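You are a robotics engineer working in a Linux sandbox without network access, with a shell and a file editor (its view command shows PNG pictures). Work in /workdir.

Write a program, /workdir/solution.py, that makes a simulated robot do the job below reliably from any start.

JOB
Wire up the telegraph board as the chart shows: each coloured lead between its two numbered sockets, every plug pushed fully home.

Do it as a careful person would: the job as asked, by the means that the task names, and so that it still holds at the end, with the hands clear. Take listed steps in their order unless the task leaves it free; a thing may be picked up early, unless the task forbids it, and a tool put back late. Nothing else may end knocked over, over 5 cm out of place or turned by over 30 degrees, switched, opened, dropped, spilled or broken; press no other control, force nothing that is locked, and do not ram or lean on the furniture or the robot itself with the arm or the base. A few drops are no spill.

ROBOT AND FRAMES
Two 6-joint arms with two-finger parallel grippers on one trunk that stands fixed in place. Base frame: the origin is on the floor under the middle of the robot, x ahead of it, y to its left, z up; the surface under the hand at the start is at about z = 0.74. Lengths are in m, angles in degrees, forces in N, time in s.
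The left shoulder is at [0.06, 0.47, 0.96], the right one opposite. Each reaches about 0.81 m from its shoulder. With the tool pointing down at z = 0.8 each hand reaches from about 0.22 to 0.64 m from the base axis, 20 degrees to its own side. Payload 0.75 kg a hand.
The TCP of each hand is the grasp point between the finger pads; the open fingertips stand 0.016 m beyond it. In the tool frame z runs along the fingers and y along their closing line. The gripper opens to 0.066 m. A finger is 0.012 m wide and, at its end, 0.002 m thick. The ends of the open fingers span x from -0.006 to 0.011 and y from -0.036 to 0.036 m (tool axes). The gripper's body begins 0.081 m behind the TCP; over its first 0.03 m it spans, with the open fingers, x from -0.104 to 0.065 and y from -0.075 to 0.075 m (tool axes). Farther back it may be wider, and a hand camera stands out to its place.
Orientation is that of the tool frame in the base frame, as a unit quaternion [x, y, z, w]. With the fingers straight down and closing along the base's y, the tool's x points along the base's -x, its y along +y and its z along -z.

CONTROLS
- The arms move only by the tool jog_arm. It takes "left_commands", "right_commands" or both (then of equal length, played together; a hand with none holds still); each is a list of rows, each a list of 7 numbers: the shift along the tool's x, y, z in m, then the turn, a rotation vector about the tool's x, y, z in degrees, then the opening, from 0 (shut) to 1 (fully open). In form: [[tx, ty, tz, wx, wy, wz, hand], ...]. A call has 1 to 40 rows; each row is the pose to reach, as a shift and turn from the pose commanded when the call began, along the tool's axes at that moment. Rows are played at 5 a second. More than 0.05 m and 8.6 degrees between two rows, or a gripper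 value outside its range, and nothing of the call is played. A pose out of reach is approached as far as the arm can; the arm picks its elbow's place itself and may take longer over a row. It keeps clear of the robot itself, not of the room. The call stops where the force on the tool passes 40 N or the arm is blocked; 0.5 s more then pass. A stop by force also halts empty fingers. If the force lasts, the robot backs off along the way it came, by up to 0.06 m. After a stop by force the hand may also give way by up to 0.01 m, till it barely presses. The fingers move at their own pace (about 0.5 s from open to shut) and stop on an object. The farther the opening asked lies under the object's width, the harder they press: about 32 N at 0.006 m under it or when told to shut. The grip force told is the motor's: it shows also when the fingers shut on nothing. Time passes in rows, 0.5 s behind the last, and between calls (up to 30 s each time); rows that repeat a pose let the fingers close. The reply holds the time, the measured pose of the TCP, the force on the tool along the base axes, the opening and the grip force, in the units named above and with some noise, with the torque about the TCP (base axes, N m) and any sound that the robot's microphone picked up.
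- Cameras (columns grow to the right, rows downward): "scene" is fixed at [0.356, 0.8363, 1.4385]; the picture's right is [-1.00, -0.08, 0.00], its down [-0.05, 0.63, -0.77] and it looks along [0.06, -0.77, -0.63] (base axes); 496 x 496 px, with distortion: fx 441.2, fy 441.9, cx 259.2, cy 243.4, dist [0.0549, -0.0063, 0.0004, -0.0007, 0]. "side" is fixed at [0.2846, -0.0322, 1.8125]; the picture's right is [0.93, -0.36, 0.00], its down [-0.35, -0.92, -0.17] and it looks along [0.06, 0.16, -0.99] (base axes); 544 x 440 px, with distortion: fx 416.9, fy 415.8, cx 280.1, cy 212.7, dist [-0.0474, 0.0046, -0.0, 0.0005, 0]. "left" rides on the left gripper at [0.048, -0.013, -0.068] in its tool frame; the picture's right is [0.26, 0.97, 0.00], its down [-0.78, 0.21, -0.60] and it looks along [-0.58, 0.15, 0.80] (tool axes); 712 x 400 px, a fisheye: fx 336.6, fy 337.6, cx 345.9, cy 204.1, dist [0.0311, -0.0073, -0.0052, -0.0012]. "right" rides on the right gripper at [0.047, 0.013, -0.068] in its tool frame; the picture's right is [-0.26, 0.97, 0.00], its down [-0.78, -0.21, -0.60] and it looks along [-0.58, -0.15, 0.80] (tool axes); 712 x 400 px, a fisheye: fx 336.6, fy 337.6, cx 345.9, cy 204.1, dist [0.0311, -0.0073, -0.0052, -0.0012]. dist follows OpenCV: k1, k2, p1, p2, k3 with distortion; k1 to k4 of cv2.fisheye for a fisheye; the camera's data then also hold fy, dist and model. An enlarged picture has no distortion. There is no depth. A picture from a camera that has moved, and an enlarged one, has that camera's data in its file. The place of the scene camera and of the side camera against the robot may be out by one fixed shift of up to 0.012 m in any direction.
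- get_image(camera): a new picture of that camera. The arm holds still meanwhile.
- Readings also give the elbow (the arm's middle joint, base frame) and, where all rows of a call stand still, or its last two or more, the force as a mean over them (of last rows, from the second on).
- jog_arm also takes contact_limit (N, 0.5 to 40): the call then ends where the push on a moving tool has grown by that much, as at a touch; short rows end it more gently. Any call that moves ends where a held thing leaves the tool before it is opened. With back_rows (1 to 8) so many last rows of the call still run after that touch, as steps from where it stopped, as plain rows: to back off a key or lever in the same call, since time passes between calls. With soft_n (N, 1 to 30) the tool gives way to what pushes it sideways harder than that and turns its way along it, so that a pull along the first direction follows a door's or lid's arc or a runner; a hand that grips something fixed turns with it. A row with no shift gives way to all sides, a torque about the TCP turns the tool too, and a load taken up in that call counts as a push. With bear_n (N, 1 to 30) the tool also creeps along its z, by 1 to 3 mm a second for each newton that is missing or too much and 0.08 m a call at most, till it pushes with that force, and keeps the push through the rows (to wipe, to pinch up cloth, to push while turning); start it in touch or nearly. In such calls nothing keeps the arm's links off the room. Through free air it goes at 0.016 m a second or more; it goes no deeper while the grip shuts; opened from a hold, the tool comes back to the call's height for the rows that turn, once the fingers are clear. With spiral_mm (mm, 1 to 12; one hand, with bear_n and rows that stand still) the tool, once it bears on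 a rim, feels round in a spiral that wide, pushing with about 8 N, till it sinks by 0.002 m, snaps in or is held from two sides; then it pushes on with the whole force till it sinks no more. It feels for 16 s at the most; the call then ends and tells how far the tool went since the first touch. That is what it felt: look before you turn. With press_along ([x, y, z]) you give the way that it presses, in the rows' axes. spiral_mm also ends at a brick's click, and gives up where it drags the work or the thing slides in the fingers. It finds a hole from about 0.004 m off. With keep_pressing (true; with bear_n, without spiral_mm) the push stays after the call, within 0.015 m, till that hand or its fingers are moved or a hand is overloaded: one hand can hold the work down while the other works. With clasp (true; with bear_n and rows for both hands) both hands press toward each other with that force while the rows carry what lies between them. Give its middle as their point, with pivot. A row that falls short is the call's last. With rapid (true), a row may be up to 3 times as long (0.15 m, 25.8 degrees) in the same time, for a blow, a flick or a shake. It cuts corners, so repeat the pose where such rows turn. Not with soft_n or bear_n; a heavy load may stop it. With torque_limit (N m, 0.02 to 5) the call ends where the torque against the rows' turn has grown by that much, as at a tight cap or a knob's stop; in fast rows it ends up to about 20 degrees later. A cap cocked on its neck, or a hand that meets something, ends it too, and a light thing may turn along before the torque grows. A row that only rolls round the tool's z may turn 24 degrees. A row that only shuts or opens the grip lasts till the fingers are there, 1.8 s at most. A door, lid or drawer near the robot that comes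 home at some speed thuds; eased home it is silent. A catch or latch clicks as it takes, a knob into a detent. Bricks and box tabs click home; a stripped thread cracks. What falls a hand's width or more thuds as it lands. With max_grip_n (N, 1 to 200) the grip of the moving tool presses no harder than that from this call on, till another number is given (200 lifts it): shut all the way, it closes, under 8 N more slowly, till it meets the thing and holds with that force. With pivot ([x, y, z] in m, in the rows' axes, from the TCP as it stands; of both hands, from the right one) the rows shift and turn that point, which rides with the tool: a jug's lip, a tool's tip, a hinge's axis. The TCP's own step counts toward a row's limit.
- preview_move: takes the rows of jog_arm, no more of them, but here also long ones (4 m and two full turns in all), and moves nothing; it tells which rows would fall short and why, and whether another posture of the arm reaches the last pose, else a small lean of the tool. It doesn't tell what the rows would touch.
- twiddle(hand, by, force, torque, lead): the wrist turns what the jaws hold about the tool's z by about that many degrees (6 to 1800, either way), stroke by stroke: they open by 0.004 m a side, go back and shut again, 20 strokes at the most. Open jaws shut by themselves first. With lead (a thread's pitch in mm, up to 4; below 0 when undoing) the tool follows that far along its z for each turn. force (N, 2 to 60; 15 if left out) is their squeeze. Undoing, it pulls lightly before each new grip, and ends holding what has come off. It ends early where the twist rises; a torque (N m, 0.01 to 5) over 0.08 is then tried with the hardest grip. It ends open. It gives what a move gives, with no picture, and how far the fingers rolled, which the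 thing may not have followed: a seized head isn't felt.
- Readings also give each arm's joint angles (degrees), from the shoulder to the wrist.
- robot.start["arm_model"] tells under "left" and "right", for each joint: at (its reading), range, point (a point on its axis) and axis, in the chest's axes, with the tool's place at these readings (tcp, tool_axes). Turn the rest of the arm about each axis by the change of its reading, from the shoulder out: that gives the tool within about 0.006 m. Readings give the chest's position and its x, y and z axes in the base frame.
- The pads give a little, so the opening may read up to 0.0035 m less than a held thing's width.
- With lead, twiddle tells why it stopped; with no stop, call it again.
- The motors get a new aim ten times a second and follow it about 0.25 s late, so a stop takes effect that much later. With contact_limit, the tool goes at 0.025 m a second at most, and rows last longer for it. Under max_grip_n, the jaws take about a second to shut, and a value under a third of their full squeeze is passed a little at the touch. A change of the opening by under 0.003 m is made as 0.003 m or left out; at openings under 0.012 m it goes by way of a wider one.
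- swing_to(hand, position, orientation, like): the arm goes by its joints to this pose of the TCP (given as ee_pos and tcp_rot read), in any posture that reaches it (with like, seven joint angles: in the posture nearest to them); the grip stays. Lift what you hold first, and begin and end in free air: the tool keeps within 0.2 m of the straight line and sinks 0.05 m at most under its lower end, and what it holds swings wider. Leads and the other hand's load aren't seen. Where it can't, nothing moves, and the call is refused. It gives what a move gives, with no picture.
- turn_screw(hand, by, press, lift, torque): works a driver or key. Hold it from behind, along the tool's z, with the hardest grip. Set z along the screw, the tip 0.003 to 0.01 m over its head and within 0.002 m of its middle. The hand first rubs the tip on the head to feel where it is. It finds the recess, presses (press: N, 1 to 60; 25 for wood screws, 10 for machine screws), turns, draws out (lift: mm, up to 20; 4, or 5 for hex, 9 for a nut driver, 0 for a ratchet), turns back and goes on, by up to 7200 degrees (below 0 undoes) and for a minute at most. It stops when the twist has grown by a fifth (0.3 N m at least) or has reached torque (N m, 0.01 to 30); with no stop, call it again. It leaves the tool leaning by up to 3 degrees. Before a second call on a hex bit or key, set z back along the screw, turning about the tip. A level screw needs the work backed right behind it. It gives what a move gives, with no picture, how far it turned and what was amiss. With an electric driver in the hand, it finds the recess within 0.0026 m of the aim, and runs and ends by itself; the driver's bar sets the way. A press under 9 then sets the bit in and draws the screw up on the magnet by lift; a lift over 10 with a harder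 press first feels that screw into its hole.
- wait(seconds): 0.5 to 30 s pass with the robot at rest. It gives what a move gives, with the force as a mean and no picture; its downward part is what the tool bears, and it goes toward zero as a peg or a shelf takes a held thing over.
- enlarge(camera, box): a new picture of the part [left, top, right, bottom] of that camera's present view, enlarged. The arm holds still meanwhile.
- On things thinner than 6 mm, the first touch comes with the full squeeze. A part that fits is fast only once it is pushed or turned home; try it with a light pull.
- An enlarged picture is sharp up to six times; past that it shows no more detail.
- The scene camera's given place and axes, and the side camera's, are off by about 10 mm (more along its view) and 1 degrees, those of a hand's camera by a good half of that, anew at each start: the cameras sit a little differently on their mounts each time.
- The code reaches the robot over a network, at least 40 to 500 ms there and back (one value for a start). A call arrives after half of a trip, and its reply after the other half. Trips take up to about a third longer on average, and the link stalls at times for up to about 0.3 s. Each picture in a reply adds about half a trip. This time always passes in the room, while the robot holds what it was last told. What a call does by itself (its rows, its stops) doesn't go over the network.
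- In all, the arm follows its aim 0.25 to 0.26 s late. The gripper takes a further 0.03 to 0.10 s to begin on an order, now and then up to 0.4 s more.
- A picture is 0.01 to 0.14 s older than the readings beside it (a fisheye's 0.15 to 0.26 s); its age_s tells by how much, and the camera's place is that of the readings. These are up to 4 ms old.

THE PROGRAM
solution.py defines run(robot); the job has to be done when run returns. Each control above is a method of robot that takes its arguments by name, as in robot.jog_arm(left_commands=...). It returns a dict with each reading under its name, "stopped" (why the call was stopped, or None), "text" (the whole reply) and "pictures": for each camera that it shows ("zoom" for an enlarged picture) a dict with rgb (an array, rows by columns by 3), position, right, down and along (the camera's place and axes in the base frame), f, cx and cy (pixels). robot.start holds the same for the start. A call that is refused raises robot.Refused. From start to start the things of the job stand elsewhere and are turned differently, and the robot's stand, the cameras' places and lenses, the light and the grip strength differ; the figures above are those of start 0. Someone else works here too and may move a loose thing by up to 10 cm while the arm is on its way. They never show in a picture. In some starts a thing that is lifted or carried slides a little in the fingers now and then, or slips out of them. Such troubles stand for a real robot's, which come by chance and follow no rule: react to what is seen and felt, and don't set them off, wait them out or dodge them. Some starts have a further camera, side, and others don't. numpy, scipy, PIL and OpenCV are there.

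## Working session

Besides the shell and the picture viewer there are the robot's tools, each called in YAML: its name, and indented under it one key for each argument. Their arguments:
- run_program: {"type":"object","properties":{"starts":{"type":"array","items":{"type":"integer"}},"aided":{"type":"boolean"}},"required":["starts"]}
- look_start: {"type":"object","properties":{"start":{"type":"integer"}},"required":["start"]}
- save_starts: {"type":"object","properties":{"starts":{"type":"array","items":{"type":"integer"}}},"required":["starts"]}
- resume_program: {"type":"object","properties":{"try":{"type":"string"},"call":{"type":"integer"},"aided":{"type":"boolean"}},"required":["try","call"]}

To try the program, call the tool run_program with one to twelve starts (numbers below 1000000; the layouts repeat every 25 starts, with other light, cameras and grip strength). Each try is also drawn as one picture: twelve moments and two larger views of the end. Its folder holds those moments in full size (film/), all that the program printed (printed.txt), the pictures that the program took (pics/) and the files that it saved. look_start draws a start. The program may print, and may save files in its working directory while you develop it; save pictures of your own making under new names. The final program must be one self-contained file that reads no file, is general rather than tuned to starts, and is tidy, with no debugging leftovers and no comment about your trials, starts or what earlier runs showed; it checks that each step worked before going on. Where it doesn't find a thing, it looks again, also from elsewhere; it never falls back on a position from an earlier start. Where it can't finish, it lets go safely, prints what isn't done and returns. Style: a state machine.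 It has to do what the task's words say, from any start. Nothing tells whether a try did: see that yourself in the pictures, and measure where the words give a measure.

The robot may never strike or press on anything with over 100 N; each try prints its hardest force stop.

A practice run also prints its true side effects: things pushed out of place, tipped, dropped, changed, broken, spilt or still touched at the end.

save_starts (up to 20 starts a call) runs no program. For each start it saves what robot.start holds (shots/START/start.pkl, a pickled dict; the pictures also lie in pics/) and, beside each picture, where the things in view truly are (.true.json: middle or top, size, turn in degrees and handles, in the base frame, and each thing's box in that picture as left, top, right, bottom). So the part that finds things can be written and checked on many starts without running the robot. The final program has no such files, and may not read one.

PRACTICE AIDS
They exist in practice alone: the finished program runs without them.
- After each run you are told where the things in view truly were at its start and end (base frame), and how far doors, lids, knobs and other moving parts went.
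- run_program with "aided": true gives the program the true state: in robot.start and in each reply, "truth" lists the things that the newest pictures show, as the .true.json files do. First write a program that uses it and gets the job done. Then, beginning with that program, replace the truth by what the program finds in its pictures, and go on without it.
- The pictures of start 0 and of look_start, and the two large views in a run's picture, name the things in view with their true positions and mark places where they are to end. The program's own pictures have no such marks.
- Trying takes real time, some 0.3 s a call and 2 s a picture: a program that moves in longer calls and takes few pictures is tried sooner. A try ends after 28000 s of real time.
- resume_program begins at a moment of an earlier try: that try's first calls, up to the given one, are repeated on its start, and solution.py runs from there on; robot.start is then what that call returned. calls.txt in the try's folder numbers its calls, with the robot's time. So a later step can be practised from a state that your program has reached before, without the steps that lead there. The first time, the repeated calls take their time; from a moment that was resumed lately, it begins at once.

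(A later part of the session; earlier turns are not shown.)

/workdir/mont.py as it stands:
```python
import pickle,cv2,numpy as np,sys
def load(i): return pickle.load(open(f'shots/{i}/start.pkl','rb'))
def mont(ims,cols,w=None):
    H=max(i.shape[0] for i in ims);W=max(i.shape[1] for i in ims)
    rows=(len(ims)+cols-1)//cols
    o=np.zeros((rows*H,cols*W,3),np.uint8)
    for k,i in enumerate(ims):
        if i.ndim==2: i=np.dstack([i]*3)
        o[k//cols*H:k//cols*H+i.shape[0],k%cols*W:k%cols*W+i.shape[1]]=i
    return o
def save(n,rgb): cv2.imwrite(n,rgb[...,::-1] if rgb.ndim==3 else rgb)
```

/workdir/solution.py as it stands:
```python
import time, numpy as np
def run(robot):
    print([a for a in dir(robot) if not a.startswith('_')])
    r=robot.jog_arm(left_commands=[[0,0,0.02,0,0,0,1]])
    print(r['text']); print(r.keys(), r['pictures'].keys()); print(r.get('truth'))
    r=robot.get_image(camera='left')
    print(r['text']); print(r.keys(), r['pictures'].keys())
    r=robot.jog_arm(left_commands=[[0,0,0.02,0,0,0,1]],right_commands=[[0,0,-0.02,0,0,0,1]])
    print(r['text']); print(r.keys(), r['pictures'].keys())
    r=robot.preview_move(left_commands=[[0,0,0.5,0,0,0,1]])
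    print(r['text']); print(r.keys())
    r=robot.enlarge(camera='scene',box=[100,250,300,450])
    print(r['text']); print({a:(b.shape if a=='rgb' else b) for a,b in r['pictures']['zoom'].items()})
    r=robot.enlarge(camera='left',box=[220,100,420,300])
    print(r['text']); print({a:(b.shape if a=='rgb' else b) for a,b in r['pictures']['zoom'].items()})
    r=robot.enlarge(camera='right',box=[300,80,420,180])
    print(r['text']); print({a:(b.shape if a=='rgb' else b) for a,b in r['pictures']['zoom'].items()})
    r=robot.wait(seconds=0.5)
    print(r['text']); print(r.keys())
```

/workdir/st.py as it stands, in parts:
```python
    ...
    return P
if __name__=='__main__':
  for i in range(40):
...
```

View /workdir/runs/003_start0/pics/006_zoom.png

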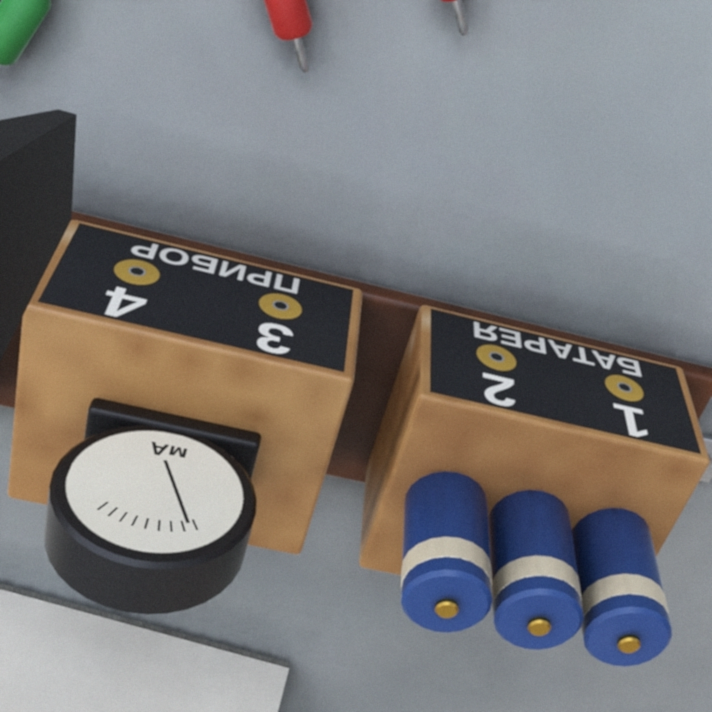

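View /workdir/runs/003_start0/pics/007_zoom.png

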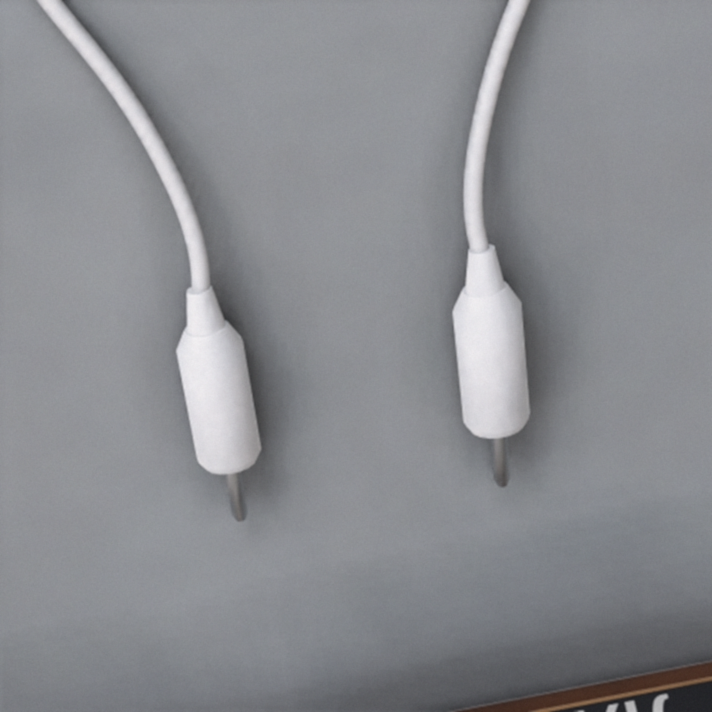

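```bash
cd /workdir; cat > base.py <<'E'
import time, pickle, numpy as np, cv2
from scipy.spatial.transform import Rotation as Rot
DOWN=np.array([[-1.,0,0],[0,1,0],[0,0,-1]])
def rot(axis,deg): return Rot.from_euler(axis,deg,degrees=True).as_matrix()
def tool(yaw=0,tilt=0,lean=0):
    return rot('z',yaw)@rot('x',lean)@rot('y',-tilt)@DOWN
class Bot:
    def __init__(s,robot):
        s.r=robot; s.st=dict(robot.start); s.log=[]; s.grip={h:min(1,s.st[h+'_width']/0.066) for h in('left','right')}; s.n=0
    def call(s,name,**k):
        r=getattr(s.r,name)(**k); s.n+=1
        s.st.update({a:b for a,b in r.items() if a!='pictures'})
        s.log.append((s.n,name,k,{a:b for a,b in s.st.items() if a not in('pictures','arm_model')}))
        s.last=r
        return r
    def pose(s,h): return np.array(s.st[h+'_ee_pos']),Rot.from_quat(s.st[h+'_tcp_rot']).as_matrix()
    def rows(s,h,p,R,grip=None,step=0.04,ang=7,hold=0):
        p0,R0=s.pose(h)
        if grip is not None: s.grip[h]=grip
        d=R0.T@(np.array(p)-p0); w=Rot.from_matrix(R0.T@R).as_rotvec(degrees=True)
        n=int(max(1,np.ceil(np.linalg.norm(d)/step),np.ceil(np.linalg.norm(w)/ang)))
        rows=[[*(d*k/n).tolist(),*(w*k/n).tolist(),s.grip[h]] for k in range(1,n+1)]
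        return rows+[rows[-1]]*hold
    def move(s,h,p,R,grip=None,step=0.04,ang=7,hold=0,**k):
        r=s.call('jog_arm',**{h+'_commands':s.rows(h,p,R,grip,step,ang,hold)},**k)
        p1,R1=s.pose(h)
        print(s.n,h,'to',np.round(p,4),'err',np.round((p1-p)*1000,1),np.round(Rot.from_matrix(R1@R.T).as_rotvec(degrees=True),1),'F',s.st[h+'_ft_force'],'w',s.st[h+'_width'],s.st[h+'_grasp_force'],r['stopped'])
        return r
    def pic(s,c): return s.call('get_image',camera=c)['pictures'][c]
    def zoom(s,c,box): return s.call('enlarge',camera=c,box=[int(b) for b in box])['pictures']['zoom']
    def dump(s): pickle.dump(s.log,open('log.pkl','wb'))
E
cat > e1.py <<'E'
def run(robot):
    b=Bot(robot)
    b.move('right',[0.33,-0.35,1.0],tool())
    for p,R in [([0.40,0.28,0.90],tool(0,25)),([0.48,0.28,0.82],tool(0,25)),([0.48,0.18,0.82],tool(0,25)),([0.48,0.08,0.82],tool(0,25)),([0.40,0.08,0.85],tool(0,45)),([0.30,0.12,0.9],tool(0,40)),([0.38,0.14,1.0],tool(0,55)),([0.40,0.3,0.85],tool(-30,30)),([0.40,0.2,0.85],tool(30,30))]:
        b.move('left',p,R); b.pic('left'); b.zoom('left',[156,0,556,400])
    b.move('left',[0.33,0.45,1.0],tool())
    for p,R in [([0.40,-0.2,0.90],tool(0,25)),([0.48,-0.15,0.82],tool(0,25)),([0.48,-0.05,0.82],tool(0,25)),([0.40,-0.05,0.85],tool(0,45)),([0.30,-0.02,0.9],tool(0,40))]:
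        b.move('right',p,R); b.pic('right'); b.zoom('right',[156,0,556,400])
    b.move('right',[0.33,-0.35,1.0],tool())
    b.pic('side'); b.pic('scene')
    b.zoom('side',[260,50,480,350])
    b.dump()
E
cat base.py e1.py > solution.py
```

```text
(no output)
```

run_program:
  starts: [0]

```text
start 0: the program ran to its end; ended at 33 s after 48 calls; force stops 0; side effects: none; picture: runs/004_start0/film.png
truly, at the start (base frame, m): red lead middle [0.334, 0.211, 0.743]; red plug middle [0.415, 0.289, 0.746], turned -61.0 degrees; red plug middle [0.443, 0.241, 0.747], turned -62.0 degrees; blue lead middle [0.285, -0.162, 0.742]; blue plug middle [0.397, -0.15, 0.746], turned -98.0 degrees; blue plug middle [0.39, -0.205, 0.746], turned -98.0 degrees; green lead middle [0.367, 0.169, 0.744]; green plug middle [0.479, 0.151, 0.746], turned -114.0 degrees; green plug middle [0.456, 0.1, 0.746], turned -113.0 degrees; yellow lead middle [0.24, 0.386, 0.734]; yellow plug middle [0.352, 0.402, 0.747], turned -97.0 degrees; yellow plug middle [0.345, 0.347, 0.747], turned -96.0 degrees; white lead middle [0.352, -0.05, 0.743]; white plug middle [0.463, -0.032, 0.746], turned -95.0 degrees; white plug middle [0.458, -0.088, 0.746], turned -95.0 degrees
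truly, at the end (base frame, m): red lead middle [0.334, 0.211, 0.743]; red plug middle [0.415, 0.289, 0.746], turned -61.0 degrees; red plug middle [0.443, 0.241, 0.747], turned -62.0 degrees; blue lead middle [0.285, -0.162, 0.742]; blue plug middle [0.397, -0.15, 0.746], turned -98.0 degrees; blue plug middle [0.39, -0.205, 0.746], turned -98.0 degrees; green lead middle [0.367, 0.169, 0.744]; green plug middle [0.479, 0.151, 0.746], turned -114.0 degrees; green plug middle [0.456, 0.1, 0.746], turned -113.0 degrees; yellow lead middle [0.24, 0.386, 0.734]; yellow plug middle [0.352, 0.402, 0.747], turned -97.0 degrees; yellow plug middle [0.345, 0.347, 0.747], turned -96.0 degrees; white lead middle [0.352, -0.05, 0.743]; white plug middle [0.463, -0.032, 0.746], turned -95.0 degrees; white plug middle [0.458, -0.088, 0.746], turned -95.0 degrees
1 right to [ 0.33 -0.35  1.  ] err [-0.9  0.9 -2.4] [ 0.3  0.2 -0.1] F [6.5, 2.8, 1.9] w 0.066 0.1 None
2 left to [0.4  0.28 0.9 ] err [1.8 0.  7.4] [-0.3  0.   0.4] F [0.0, 0.7, 3.0] w 0.066 0.0 None
5 left to [0.48 0.28 0.82] err [-3.3  2.  -5.6] [0.  0.5 0. ] F [-5.3, 3.5, 1.7] w 0.066 0.0 None
8 left to [0.48 0.18 0.82] err [-0.7 -1.1 -0.3] [ 0.3 -0.4 -0.9] F [-5.9, 4.6, 0.5] w 0.066 0.2 None
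11 left to [0.48 0.08 0.82] err [2.8 0.1 0. ] [ 0.4 -0.2  0.1] F [-6.3, 6.4, 1.6] w 0.066 0.1 None
14 left to [0.4  0.08 0.85] err [ -0.7  -1.5 -10.3] [0.2 0.5 0.3] F [4.0, -7.7, -4.3] w 0.066 0.1 None
17 left to [0.3  0.12 0.9 ] err [1.2 0.3 3.2] [-0.3 -0.7  0. ] F [1.4, -6.9, -3.2] w 0.066 0.1 None
20 left to [0.38 0.14 1.  ] err [-4.   3.2 -8.7] [0.7 1.1 0.1] F [0.6, -1.9, -5.3] w 0.066 0.1 None
23 left to [0.4  0.3  0.85] err [ 7.  -6.  15.2] [-1.2 -1.6 -0.9] F [0.7, 0.4, 1.9] w 0.066 0.0 None
26 left to [0.4  0.2  0.85] err [-1.7  2.1 -3.8] [0.2 0.8 0.3] F [-2.9, 5.5, 0.8] w 0.066 0.1 None
29 left to [0.33 0.45 1.  ] err [-2.4 -3.2 -9.6] [-0.3  0.8  0.5] F [0.3, 0.1, -4.1] w 0.066 0.1 None
30 right to [ 0.4 -0.2  0.9] err [-3.3 -5.1  2.5] [-0.   0.3 -0.5] F [-3.8, -4.7, 0.0] w 0.066 0.1 None
33 right to [ 0.48 -0.15  0.82] err [2.3 3.5 2. ] [-0.4 -0.3  0.1] F [-6.7, -5.8, 1.3] w 0.066 0.1 None
36 right to [ 0.48 -0.05  0.82] err [ 1.5 -0.7 -2.1] [-0.  -0.1  0.7] F [-7.3, -9.3, 0.7] w 0.066 0.1 None
39 right to [ 0.4  -0.05  0.85] err [ 0.   3.5 -8.9] [-0.3  0.7 -0.2] F [4.8, 7.9, -3.6] w 0.066 0.1 None
42 right to [ 0.3  -0.02  0.9 ] err [ 0.6 -5.5 -4.1] [-0.9 -0.9 -0.1] F [0.9, -0.4, -4.9] w 0.066 0.0 None
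45 right to [ 0.33 -0.35  1.  ] err [-3.1  0.4 -1. ] [ 1.5  0.8 -0.2] F [0.5, 0.5, -5.0] w 0.066 0.1 None
```

```bash
cd /workdir; ls runs/004_start0 runs/004_start0/pics | tr '\n' ' '; cat > sheet.py <<'E'
import sys,glob,cv2,os
from mont import *
def sheet(files,cols,out,scale=1.0,flip=True):
    ims=[]
    for f in files:
        im=cv2.imread(f)[...,::-1].copy()
        if flip and 'scene' not in f and 'side' not in f: im=im[::-1,::-1].copy()
        if scale!=1: im=cv2.resize(im,None,fx=scale,fy=scale,interpolation=cv2.INTER_AREA)
        cv2.putText(im,os.path.basename(f)[:-4],(5,20),0,0.6,(255,0,255),2); ims.append(im)
    save(out,mont(ims,cols))
if __name__=='__main__':
    run=glob.glob(f'runs/{sys.argv[1]}*')[0]
    cols=int(sys.argv[2]); sc=float(sys.argv[3])
    files=[]
    for a in sys.argv[4:]:
        if a.isdigit(): files+=glob.glob(f'{run}/pics/{int(a):03d}_*.png')
        elif '-' in a and a.replace('-','').isdigit():
            lo,hi=map(int,a.split('-'))
            for k in range(lo,hi+1): files+=glob.glob(f'{run}/pics/{k:03d}_*.png')
        else: files+=sorted(glob.glob(f'{run}/pics/{a}.png'))
    sheet(files,cols,'v/s.png',sc)
E
python3 sheet.py 004 2 1 3 6 9 15 18 21 40 43
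```

```text
runs/004_start0: calls.txt film film.png log.pkl pics printed.txt solution.py  runs/004_start0/pics: 000_left.json 000_left.png 000_right.json 000_right.png 000_scene.json 000_scene.png 000_side.json 000_side.png 003_left.json 003_left.png 004_zoom.json 004_zoom.png 007_left.json 007_left.png 008_zoom.json 008_zoom.png 010_left.json 010_left.png 011_zoom.json 011_zoom.png 013_left.json 013_left.png 014_zoom.json 014_zoom.png 016_left.json 016_left.png 017_zoom.json 017_zoom.png 020_left.json 020_left.png 021_zoom.json 021_zoom.png 023_left.json 023_left.png 024_zoom.json 024_zoom.png 026_left.json 026_left.png 027_zoom.json 027_zoom.png 030_left.json 030_left.png 031_zoom.json 031_zoom.png 034_right.json 034_right.png 035_zoom.json 035_zoom.png 038_right.json 038_right.png 039_zoom.json 039_zoom.png 041_right.json 041_right.png 042_zoom.json 042_zoom.png 044_right.json 044_right.png 045_zoom.json 045_zoom.png 047_right.json 047_right.png 048_zoom.json 048_zoom.png 051_side.json 051_side.png 052_scene.json 052_scene.png 053_zoom.json 053_zoom.png 
```

View /workdir/v/s.png

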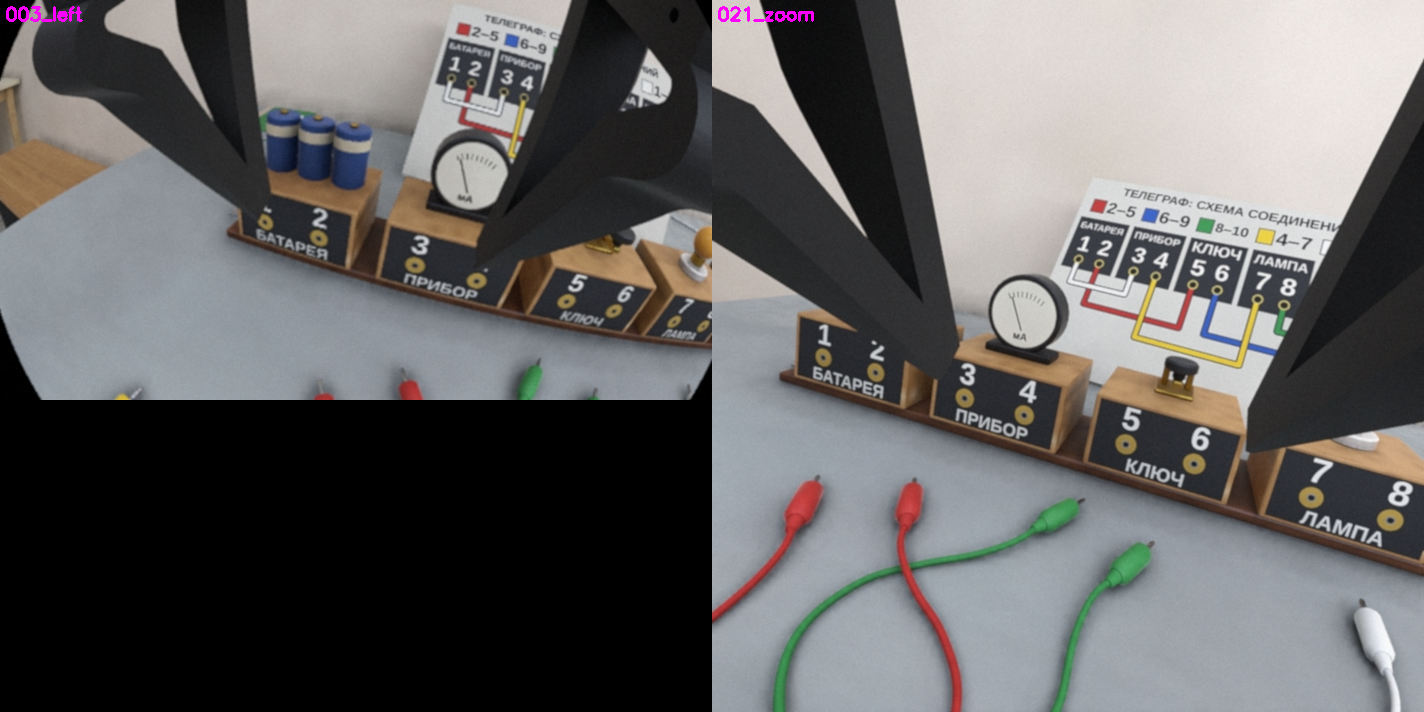

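```bash
cd /workdir; head -20 runs/004_start0/calls.txt; python3 sheet.py 004 2 1 '*_left' ; cp v/s.png v/s1.png; python3 sheet.py 004 3 0.7 '*_zoom'
```

```text
1 2.2 s jog_arm
2 3.9 s jog_arm
3 4.1 s get_image
4 4.3 s enlarge
5 5.5 s jog_arm
6 5.7 s get_image
7 5.8 s enlarge
8 7.1 s jog_arm
9 7.2 s get_image
10 7.4 s enlarge
11 8.7 s jog_arm
12 8.7 s get_image
13 8.9 s enlarge
14 10.3 s jog_arm
15 10.4 s get_image
16 10.5 s enlarge
17 12.0 s jog_arm
18 12.1 s get_image
19 12.3 s enlarge
20 13.8 s jog_arm
```

View /workdir/v/s1.png

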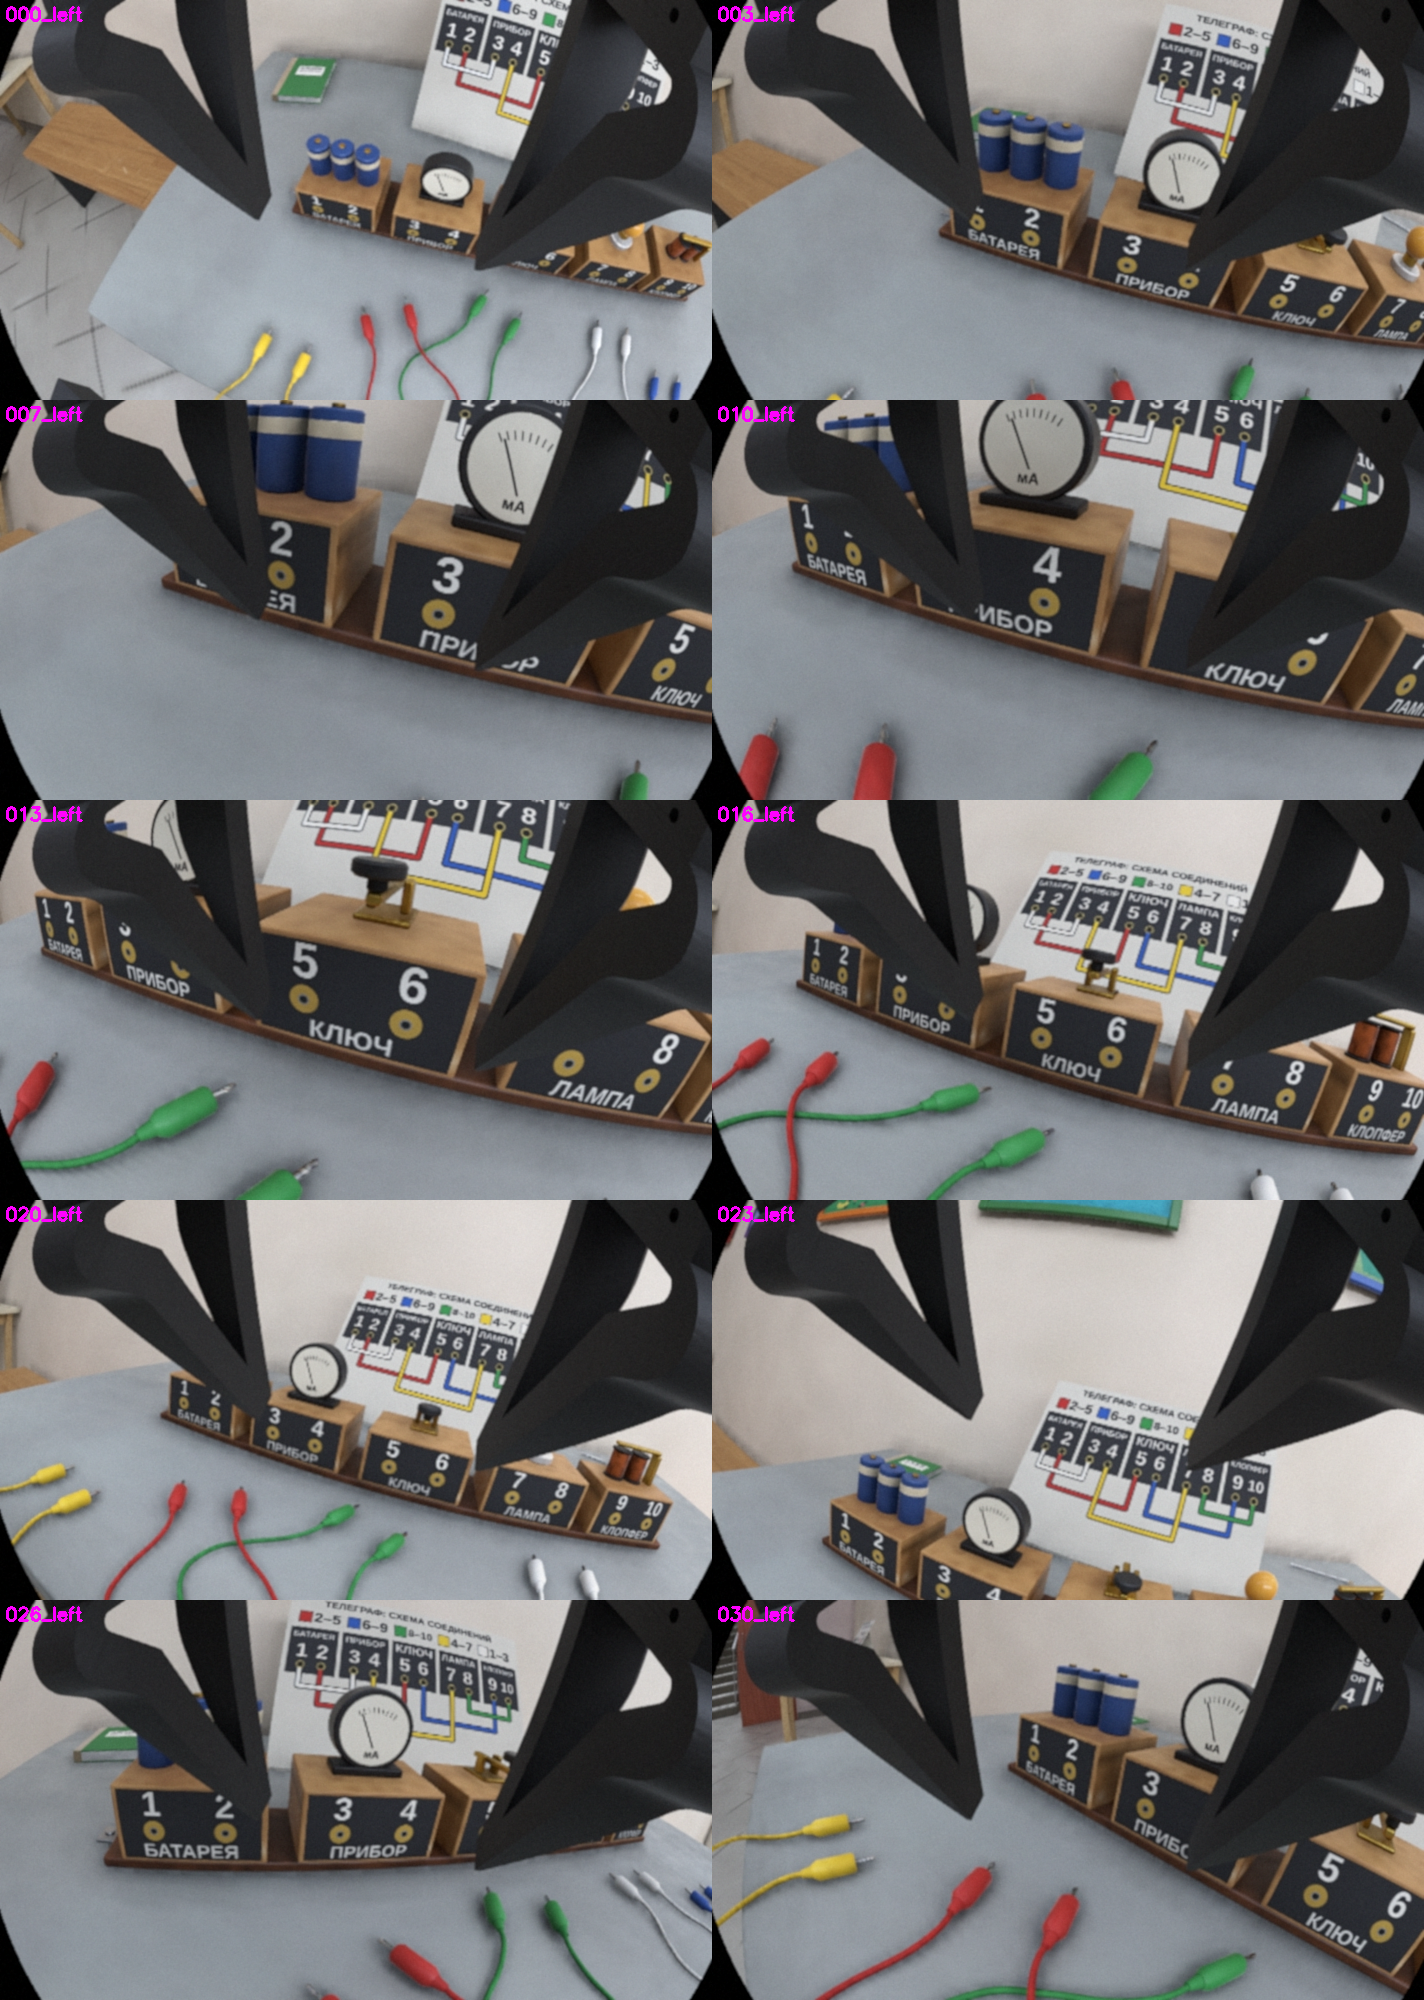

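```bash
cd /workdir; python3 - <<'E'
s=open('base.py').read()
s=s.replace("""        s.last=r
""","""        s.last=r
        for c,p in r['pictures'].items():
            s.pics[s.n]=dict({a:b for a,b in p.items() if a!='rgb'},cam=k.get('camera'),box=k.get('box'))
""").replace("s.n=0","s.n=0; s.pics={}").replace("pickle.dump(s.log,","pickle.dump((s.log,s.pics,{a:b for a,b in s.r.start.items() if a!='pictures'}),")
open('base.py','w').write(s)
E
cat > e2.py <<'E'
def run(robot):
    b=Bot(robot)
    b.move('right',[0.33,-0.35,1.0],tool())
    R=tool(28,25)
    c=np.array([0.443,0.241,0.7465])-0.007*np.array([np.cos(.49),np.sin(.49),0])
    z=R[:,2]
    for d in (0.10,0.05):
        b.move('left',c-z*d,R,grip=0.5); b.move('left',c-z*d,R); b.pic('left')
    b.zoom('left',[200,50,500,350])
    b.move('left',c-z*0.03,R); b.pic('left')
    b.dump()
E
cat base.py e2.py > solution.py
```

```text
(no output)
```

run_program:
  starts: [0]

```text
start 0: the program ran to its end; ended at 8 s after 10 calls; force stops 0; side effects: none; picture: runs/005_start0/film.png
truly, at the start (base frame, m): red lead middle [0.334, 0.211, 0.743]; red plug middle [0.415, 0.289, 0.746], turned -61.0 degrees; red plug middle [0.443, 0.241, 0.747], turned -62.0 degrees; blue lead middle [0.285, -0.162, 0.742]; blue plug middle [0.397, -0.15, 0.746], turned -98.0 degrees; blue plug middle [0.39, -0.205, 0.746], turned -98.0 degrees; green lead middle [0.367, 0.169, 0.744]; green plug middle [0.479, 0.151, 0.746], turned -114.0 degrees; green plug middle [0.456, 0.1, 0.746], turned -113.0 degrees; yellow lead middle [0.24, 0.386, 0.734]; yellow plug middle [0.352, 0.402, 0.747], turned -97.0 degrees; yellow plug middle [0.345, 0.347, 0.747], turned -96.0 degrees; white lead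 middle [0.352, -0.05, 0.743]; white plug middle [0.463, -0.032, 0.746], turned -95.0 degrees; white plug middle [0.458, -0.088, 0.746], turned -95.0 degrees
truly, at the end (base frame, m): red lead middle [0.334, 0.211, 0.743]; red plug middle [0.415, 0.289, 0.746], turned -61.0 degrees; red plug middle [0.443, 0.241, 0.747], turned -62.0 degrees; blue lead middle [0.285, -0.162, 0.742]; blue plug middle [0.397, -0.15, 0.746], turned -98.0 degrees; blue plug middle [0.39, -0.205, 0.746], turned -98.0 degrees; green lead middle [0.367, 0.169, 0.744]; green plug middle [0.479, 0.151, 0.746], turned -114.0 degrees; green plug middle [0.456, 0.1, 0.746], turned -113.0 degrees; yellow lead middle [0.24, 0.386, 0.734]; yellow plug middle [0.352, 0.402, 0.747], turned -97.0 degrees; yellow plug middle [0.345, 0.347, 0.747], turned -96.0 degrees; white lead middle [0.352, -0.05, 0.743]; white plug middle [0.463, -0.032, 0.746], turned -95.0 degrees; white plug middle [0.458, -0.088, 0.746], turned -95.0 degrees; wiring chart middle [0.844, 0.089, 0.873], turned -98.0 degrees
1 right to [ 0.33 -0.35  1.  ] err [-0.9  0.9 -2.4] [ 0.3  0.2 -0.1] F [6.5, 2.8, 1.9] w 0.066 0.1 None
2 left to [0.3995 0.2179 0.8371] err [ 1.6 -1.6  6. ] [-0.6 -0.3  0.2] F [0.2, 0.0, 2.9] w 0.0331 0.0 None
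3 left to [0.3995 0.2179 0.8371] err [ 1.4  0.  -0.9] [ 0.2 -0.1  0.2] F [0.1, -0.1, 2.6] w 0.0331 0.1 None
5 left to [0.4182 0.2278 0.7918] err [-1.3 -0.1 -0.2] [ 0.  -0.1 -0.1] F [0.4, -0.9, 2.1] w 0.0331 0.1 None
6 left to [0.4182 0.2278 0.7918] err [-1.1  0.1 -1. ] [ 0.  -0.1 -0.2] F [-2.8, 1.2, 2.8] w 0.0331 0.1 None
9 left to [0.4256 0.2318 0.7737] err [-2.5  3.3 -0.9] [0.3 0.7 0.1] F [-4.1, 4.4, 2.9] w 0.0331 0.1 None
```

```bash
cd /workdir; python3 sheet.py 005 2 1 1-20
```

```text
(no output)
```

View /workdir/v/s.png

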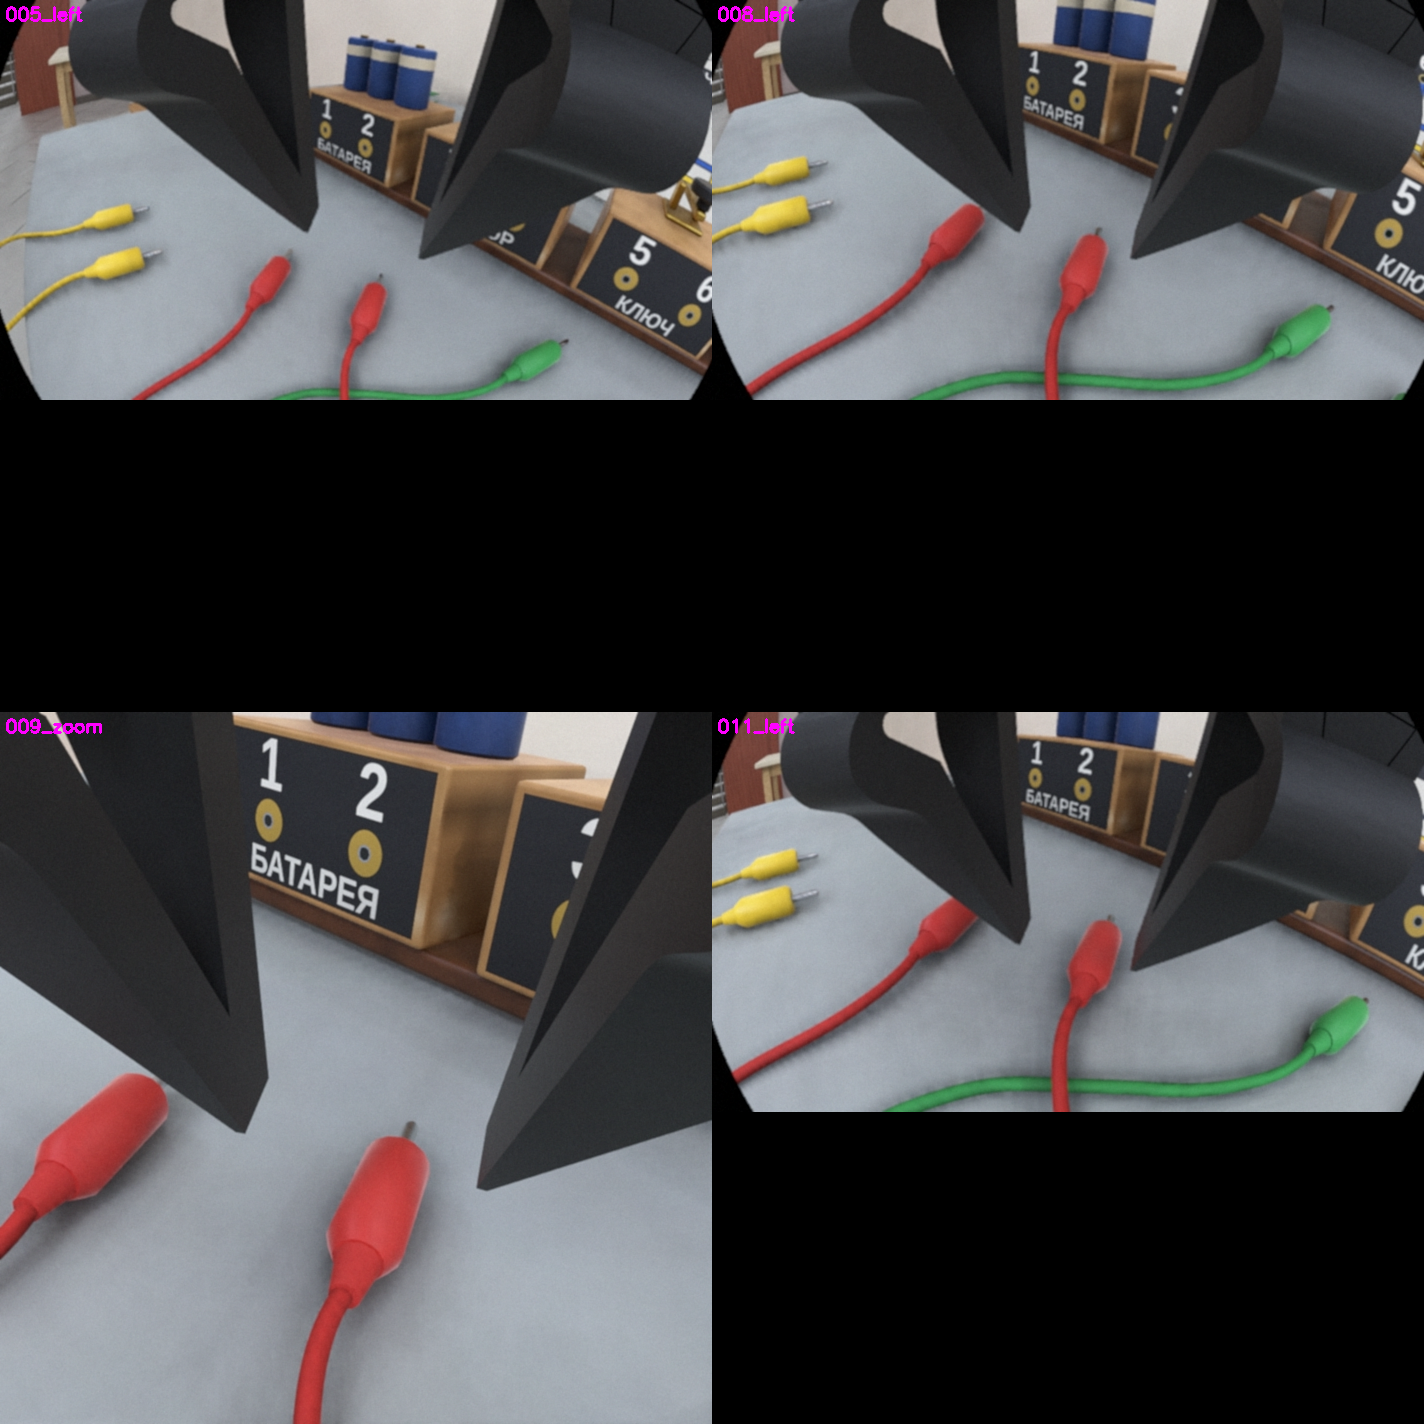

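```bash
cd /workdir; cat > e3.py <<'E'
def run(robot):
    b=Bot(robot)
    rng=np.random.default_rng(1)
    b.move('right',[0.33,-0.4,1.0],tool())
    for h,sg in (('left',1),('right',-1)):
        for k in range(36):
            y=rng.uniform(0.06,0.36) if h=='left' else rng.uniform(-0.28,-0.02)
            x=rng.uniform(0.32,0.47); z=rng.uniform(0.80,0.95)
            p=[x,y,z]; R=tool(rng.uniform(-35,35),rng.uniform(10,45),rng.uniform(-12,12))
            rows=b.rows(h,p,R,grip=0.0 if k%2 else 1.0,hold=1)
            if 'every row is in reach' not in b.call('preview_move',**{h+'_commands':rows})['text']: continue
            b.move(h,p,R,hold=2); b.pic(h)
        b.move(h,[0.33,sg*0.45,1.0],tool())
    b.dump()
E
cat base.py e3.py > solution.py
```

```text
(no output)
```

run_program:
  starts: [1,4]

```text
start 1: the program ran to its end; ended at 173 s after 219 calls; force stops 0; side effects: none; picture: runs/006_start1/film.png
truly, at the start (base frame, m): red lead middle [0.328, 0.242, 0.743]; red plug middle [0.432, 0.286, 0.746], turned -82.0 degrees; red plug middle [0.44, 0.23, 0.746], turned -82.0 degrees; blue lead middle [0.388, -0.189, 0.743]; blue plug middle [0.498, -0.159, 0.746], turned -89.0 degrees; blue plug middle [0.499, -0.215, 0.746], turned -89.0 degrees; green lead middle [0.337, 0.103, 0.743]; green plug middle [0.45, 0.096, 0.746], turned -108.0 degrees; green plug middle [0.433, 0.042, 0.746], turned -108.0 degrees; yellow lead middle [0.391, 0.336, 0.743]; yellow plug middle [0.5, 0.36, 0.746], turned -88.0 degrees; yellow plug middle [0.502, 0.304, 0.746], turned -88.0 degrees; white lead middle [0.367, -0.011, 0.743]; white plug middle [0.48, -0.013, 0.746], turned -105.0 degrees; white plug middle [0.465, -0.067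, 0.746], turned -105.0 degrees
truly, at the end (base frame, m): red lead middle [0.328, 0.242, 0.743]; red plug middle [0.432, 0.286, 0.746], turned -82.0 degrees; red plug middle [0.44, 0.23, 0.746], turned -82.0 degrees; blue lead middle [0.388, -0.189, 0.743]; blue plug middle [0.498, -0.159, 0.746], turned -89.0 degrees; blue plug middle [0.499, -0.215, 0.746], turned -89.0 degrees; green lead middle [0.337, 0.103, 0.743]; green plug middle [0.45, 0.096, 0.746], turned -108.0 degrees; green plug middle [0.433, 0.042, 0.746], turned -108.0 degrees; yellow lead middle [0.391, 0.336, 0.743]; yellow plug middle [0.5, 0.36, 0.746], turned -88.0 degrees; yellow plug middle [0.502, 0.304, 0.746], turned -88.0 degrees; white lead middle [0.367, -0.011, 0.743]; white plug middle [0.48, -0.013, 0.746], turned -105.0 degrees; white plug middle [0.465, -0.067, 0.746], turned -105.0 degrees
.6, -2.3] w 0.0655 0.0 None
157 right to [ 0.3887 -0.0287  0.9256] err [ 1.1 -3.6  7. ] [ 0.4 -1.   0.2] F [-5.2, -11.0, -1.7] w 0.0 22.9 None
160 right to [ 0.3575 -0.1187  0.8599] err [-0.3  4.  -8.2] [-0.7  0.4 -0.7] F [3.5, 6.3, -3.3] w 0.066 0.1 None
163 right to [ 0.3278 -0.263   0.8317] err [4.4 1.5 6.5] [ 1.2 -0.6  0.6] F [-0.5, -1.5, 1.0] w 0.0 25.6 None
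166 right to [ 0.3288 -0.1849  0.896 ] err [-4.  -2.3 -1. ] [-0.3  0.   0.1] F [-4.2, -4.7, -0.5] w 0.066 0.0 None
169 right to [ 0.4065 -0.2093  0.9208] err [ 2.  -0.6 -7.1] [-0.6  1.1 -0.3] F [6.4, 6.7, -1.7] w 0.0 24.8 None
172 right to [ 0.339  -0.0861  0.921 ] err [-0.4  0.4  5.1] [ 0.5 -0.9  0.1] F [-4.8, -6.0, -0.8] w 0.0659 0.1 None
175 right to [ 0.3565 -0.2288  0.8741] err [-0.3  0.7 -5.2] [-0.5  0.5 -0.3] F [4.0, 5.2, -2.6] w 0.0 25.6 None
178 right to [ 0.4368 -0.2246  0.8417] err [-1.6 -2.1  3.6] [ 0.5 -0.4 -0. ] F [-4.0, -3.5, 1.6] w 0.066 0.1 None
181 right to [ 0.3928 -0.2347  0.8564] err [ 0.5 -0.8 -5. ] [-0.7  0.7  0.1] F [0.6, 0.5, -3.1] w 0.0 26.3 None
184 right to [ 0.3278 -0.0634  0.9241] err [ 1.1 -5.2  2.1] [ 0.2 -0.7  0. ] F [-1.0, -5.1, 0.9] w 0.0659 0.0 None
187 right to [ 0.3863 -0.2382  0.8659] err [1.6 9.8 0.5] [0.4 0.2 0.1] F [2.7, 3.3, -0.7] w 0.0 25.8 None
190 right to [ 0.373  -0.227   0.8815] err [-5.1 -3.2 -4.1] [-0.5  0.6 -0. ] F [2.0, 0.8, -4.2] w 0.0659 0.1 None
193 right to [ 0.445  -0.1003  0.8536] err [ 3.5 -1.6  9. ] [ 0.2 -0.6 -0.1] F [-4.0, -4.3, 2.0] w 0.0 25.8 None
196 right to [ 0.3916 -0.2287  0.8579] err [ 0.4  3.6 -6. ] [0.1 0.2 0. ] F [5.7, 5.6, -4.0] w 0.0655 0.0 None
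199 right to [ 0.4159 -0.1561  0.8576] err [-2.5 -2.8  5.7] [-0.3 -0.3  0. ] F [-4.7, -3.8, 2.3] w 0.0 24.4 None
202 right to [ 0.39   -0.0684  0.841 ] err [1.4 0.9 2.1] [ 0.6 -0.1  0.2] F [-2.9, -5.7, 1.9] w 0.0658 0.1 None
205 right to [ 0.3618 -0.112   0.9067] err [ -0.3  -1.2 -12.5] [-1.3  0.6  0.2] F [0.9, 0.8, -4.7] w 0.0 22.1 None
208 right to [ 0.3727 -0.1757  0.9461] err [1.  3.4 4.6] [1.  0.1 0. ] F [5.0, 7.8, -2.2] w 0.0659 0.1 None
211 right to [ 0.3515 -0.2562  0.9488] err [-0.1 -1.1  4. ] [ 0.1 -0.3 -0.7] F [3.9, 5.9, -0.7] w 0.0 25.9 None
214 right to [ 0.386  -0.1028  0.8625] err [-1.9 -2.7  3.3] [ 0.2 -0.5  0.2] F [-4.1, -6.6, 1.0] w 0.0658 0.1 None
217 right to [ 0.3787 -0.2122  0.88  ] err [ 1.2  3.  -6. ] [-0.5  0.5  0.2] F [4.8, 4.3, -3.2] w 0.0 25.6 None
219 right to [ 0.33 -0.45  1.  ] err [-3.5 -1.3  0.2] [ 0.7  0.5 -0.1] F [2.1, -0.6, -4.3] w 0.0 25.8 None

start 4: the program ran to its end; ended at 191 s after 219 calls; force stops 0; side effects: none; picture: runs/006_start4/film.png
truly, at the start (base frame, m): red lead middle [0.365, 0.317, 0.744]; red plug middle [0.478, 0.325, 0.746], turned -100.0 degrees; red plug middle [0.468, 0.27, 0.746], turned -101.0 degrees; blue lead middle [0.274, -0.079, 0.743]; blue plug middle [0.387, -0.081, 0.747], turned -105.0 degrees; blue plug middle [0.373, -0.135, 0.746], turned -105.0 degrees; green lead middle [0.33, 0.097, 0.743]; green plug middle [0.432, 0.146, 0.746], turned -78.0 degrees; green plug middle [0.443, 0.091, 0.746], turned -78.0 degrees; yellow lead middle [0.336, 0.384, 0.743]; yellow plug middle [0.424, 0.455, 0.746], turned -65.0 degrees; yellow plug middle [0.448, 0.405, 0.747], turned -66.0 degrees; white lead middle [0.322, -0.017, 0.743]; white plug middle [0.417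, 0.045, 0.746], turned -71.0 degrees; white plug middle [0.435, -0.008, 0.746], turned -71.0 degrees
truly, at the end (base frame, m): red lead middle [0.365, 0.317, 0.744]; red plug middle [0.478, 0.325, 0.746], turned -100.0 degrees; red plug middle [0.468, 0.27, 0.746], turned -101.0 degrees; blue lead middle [0.274, -0.079, 0.743]; blue plug middle [0.387, -0.081, 0.747], turned -105.0 degrees; blue plug middle [0.373, -0.135, 0.746], turned -105.0 degrees; green lead middle [0.33, 0.097, 0.743]; green plug middle [0.432, 0.146, 0.746], turned -78.0 degrees; green plug middle [0.443, 0.091, 0.746], turned -78.0 degrees; yellow lead middle [0.336, 0.384, 0.743]; yellow plug middle [0.424, 0.455, 0.746], turned -65.0 degrees; yellow plug middle [0.448, 0.405, 0.747], turned -66.0 degrees; white lead middle [0.322, -0.017, 0.743]; white plug middle [0.417, 0.045, 0.746], turned -71.0 degrees; white plug middle [0.435, -0.008, 0.746], turned -71.0 degrees
.9, -1.7] w 0.0657 0.1 None
157 right to [ 0.3887 -0.0287  0.9256] err [ 2.  -1.2  7.8] [ 0.2 -1.   0.3] F [-5.5, -10.0, -1.3] w 0.0 22.8 None
160 right to [ 0.3575 -0.1187  0.8599] err [-3.1 -0.8 -5.7] [-0.3  0.6 -1. ] F [3.8, 6.2, -4.0] w 0.066 0.2 None
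163 right to [ 0.3278 -0.263   0.8317] err [3.4 2.8 8.6] [ 1.3 -0.7  0.6] F [0.0, -0.8, 1.4] w 0.0 19.3 None
166 right to [ 0.3288 -0.1849  0.896 ] err [-3.  -2.1 -3.3] [-0.5  0.1  0. ] F [-4.5, -5.0, -0.3] w 0.066 0.0 None
169 right to [ 0.4065 -0.2093  0.9208] err [ 1.1  1.1 -8.7] [-0.5  0.8 -0.1] F [5.8, 5.7, -1.0] w 0.0 23.6 None
172 right to [ 0.339  -0.0861  0.921 ] err [-0.3 -2.6  4.7] [ 0.2 -0.5 -0.3] F [-4.5, -5.4, -0.7] w 0.0657 0.0 None
175 right to [ 0.3565 -0.2288  0.8741] err [-0.   4.  -5.1] [0.  0.4 0.1] F [3.9, 4.9, -3.1] w 0.0 22.8 None
178 right to [ 0.4368 -0.2246  0.8417] err [-0.4 -2.1  7. ] [ 0.  -0.3 -0.2] F [-3.7, -3.4, 1.7] w 0.0654 0.1 None
181 right to [ 0.3928 -0.2347  0.8564] err [ 0.8 -0.7 -6.1] [-0.5  0.5  0.1] F [1.8, 2.0, -4.1] w 0.0 22.6 None
184 right to [ 0.3278 -0.0634  0.9241] err [ 2.  -0.8  6.2] [ 0.2 -0.8 -0.1] F [-1.9, -4.6, 0.6] w 0.066 0.1 None
187 right to [ 0.3863 -0.2382  0.8659] err [ 1.8  3.9 -1.9] [0.6 0.3 0.2] F [2.0, 2.3, -1.0] w 0.0 19.9 None
190 right to [ 0.373  -0.227   0.8815] err [-4.3 -4.  -6.1] [-1.1  0.6  0.2] F [0.1, 0.4, -4.5] w 0.0657 0.1 None
193 right to [ 0.445  -0.1003  0.8536] err [ 2.3  0.3 10.6] [ 0.2 -0.4 -0.4] F [-4.7, -4.3, 2.8] w 0.0 22.4 None
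196 right to [ 0.3916 -0.2287  0.8579] err [ 1.4  2.9 -6.4] [ 0.6 -0.1  0.4] F [5.3, 4.5, -3.5] w 0.0657 0.0 None
199 right to [ 0.4159 -0.1561  0.8576] err [-2.7 -3.7  6.3] [-0.1 -0.5 -0.3] F [-4.4, -3.7, 0.0] w 0.0 23.3 None
202 right to [ 0.39   -0.0684  0.841 ] err [0.8 1.  0.3] [-0.1  0.1 -0.1] F [-2.7, -5.9, 2.9] w 0.066 0.0 None
205 right to [ 0.3618 -0.112   0.9067] err [ -0.8  -0.5 -12.3] [-1.   0.4 -0.1] F [0.4, 1.1, -5.3] w 0.0 22.6 None
208 right to [ 0.3727 -0.1757  0.9461] err [0.  4.4 3.3] [1.  0.  0.5] F [4.3, 6.9, -2.1] w 0.066 0.1 None
211 right to [ 0.3515 -0.2562  0.9488] err [ 1.9 -3.2  4.1] [ 0.1 -0.2 -0.6] F [3.7, 4.1, -0.8] w 0.0 21.9 None
214 right to [ 0.386  -0.1028  0.8625] err [ 0.7 -1.4  4.1] [ 0.2 -0.3  0.4] F [-3.3, -4.4, 1.0] w 0.0657 0.1 None
217 right to [ 0.3787 -0.2122  0.88  ] err [-1.4  3.7 -6.6] [-0.5  0.4  0.1] F [4.8, 6.2, -2.8] w 0.0 22.5 None
219 right to [ 0.33 -0.45  1.  ] err [-2.5  0.3 -4.2] [ 0.9  0.3 -0.5] F [1.1, -0.8, -3.2] w 0.0 22.6 None
```

```bash
cd /workdir; ls runs
```

```text
003_start0
004_start0
005_start0
006_start1
006_start4
```

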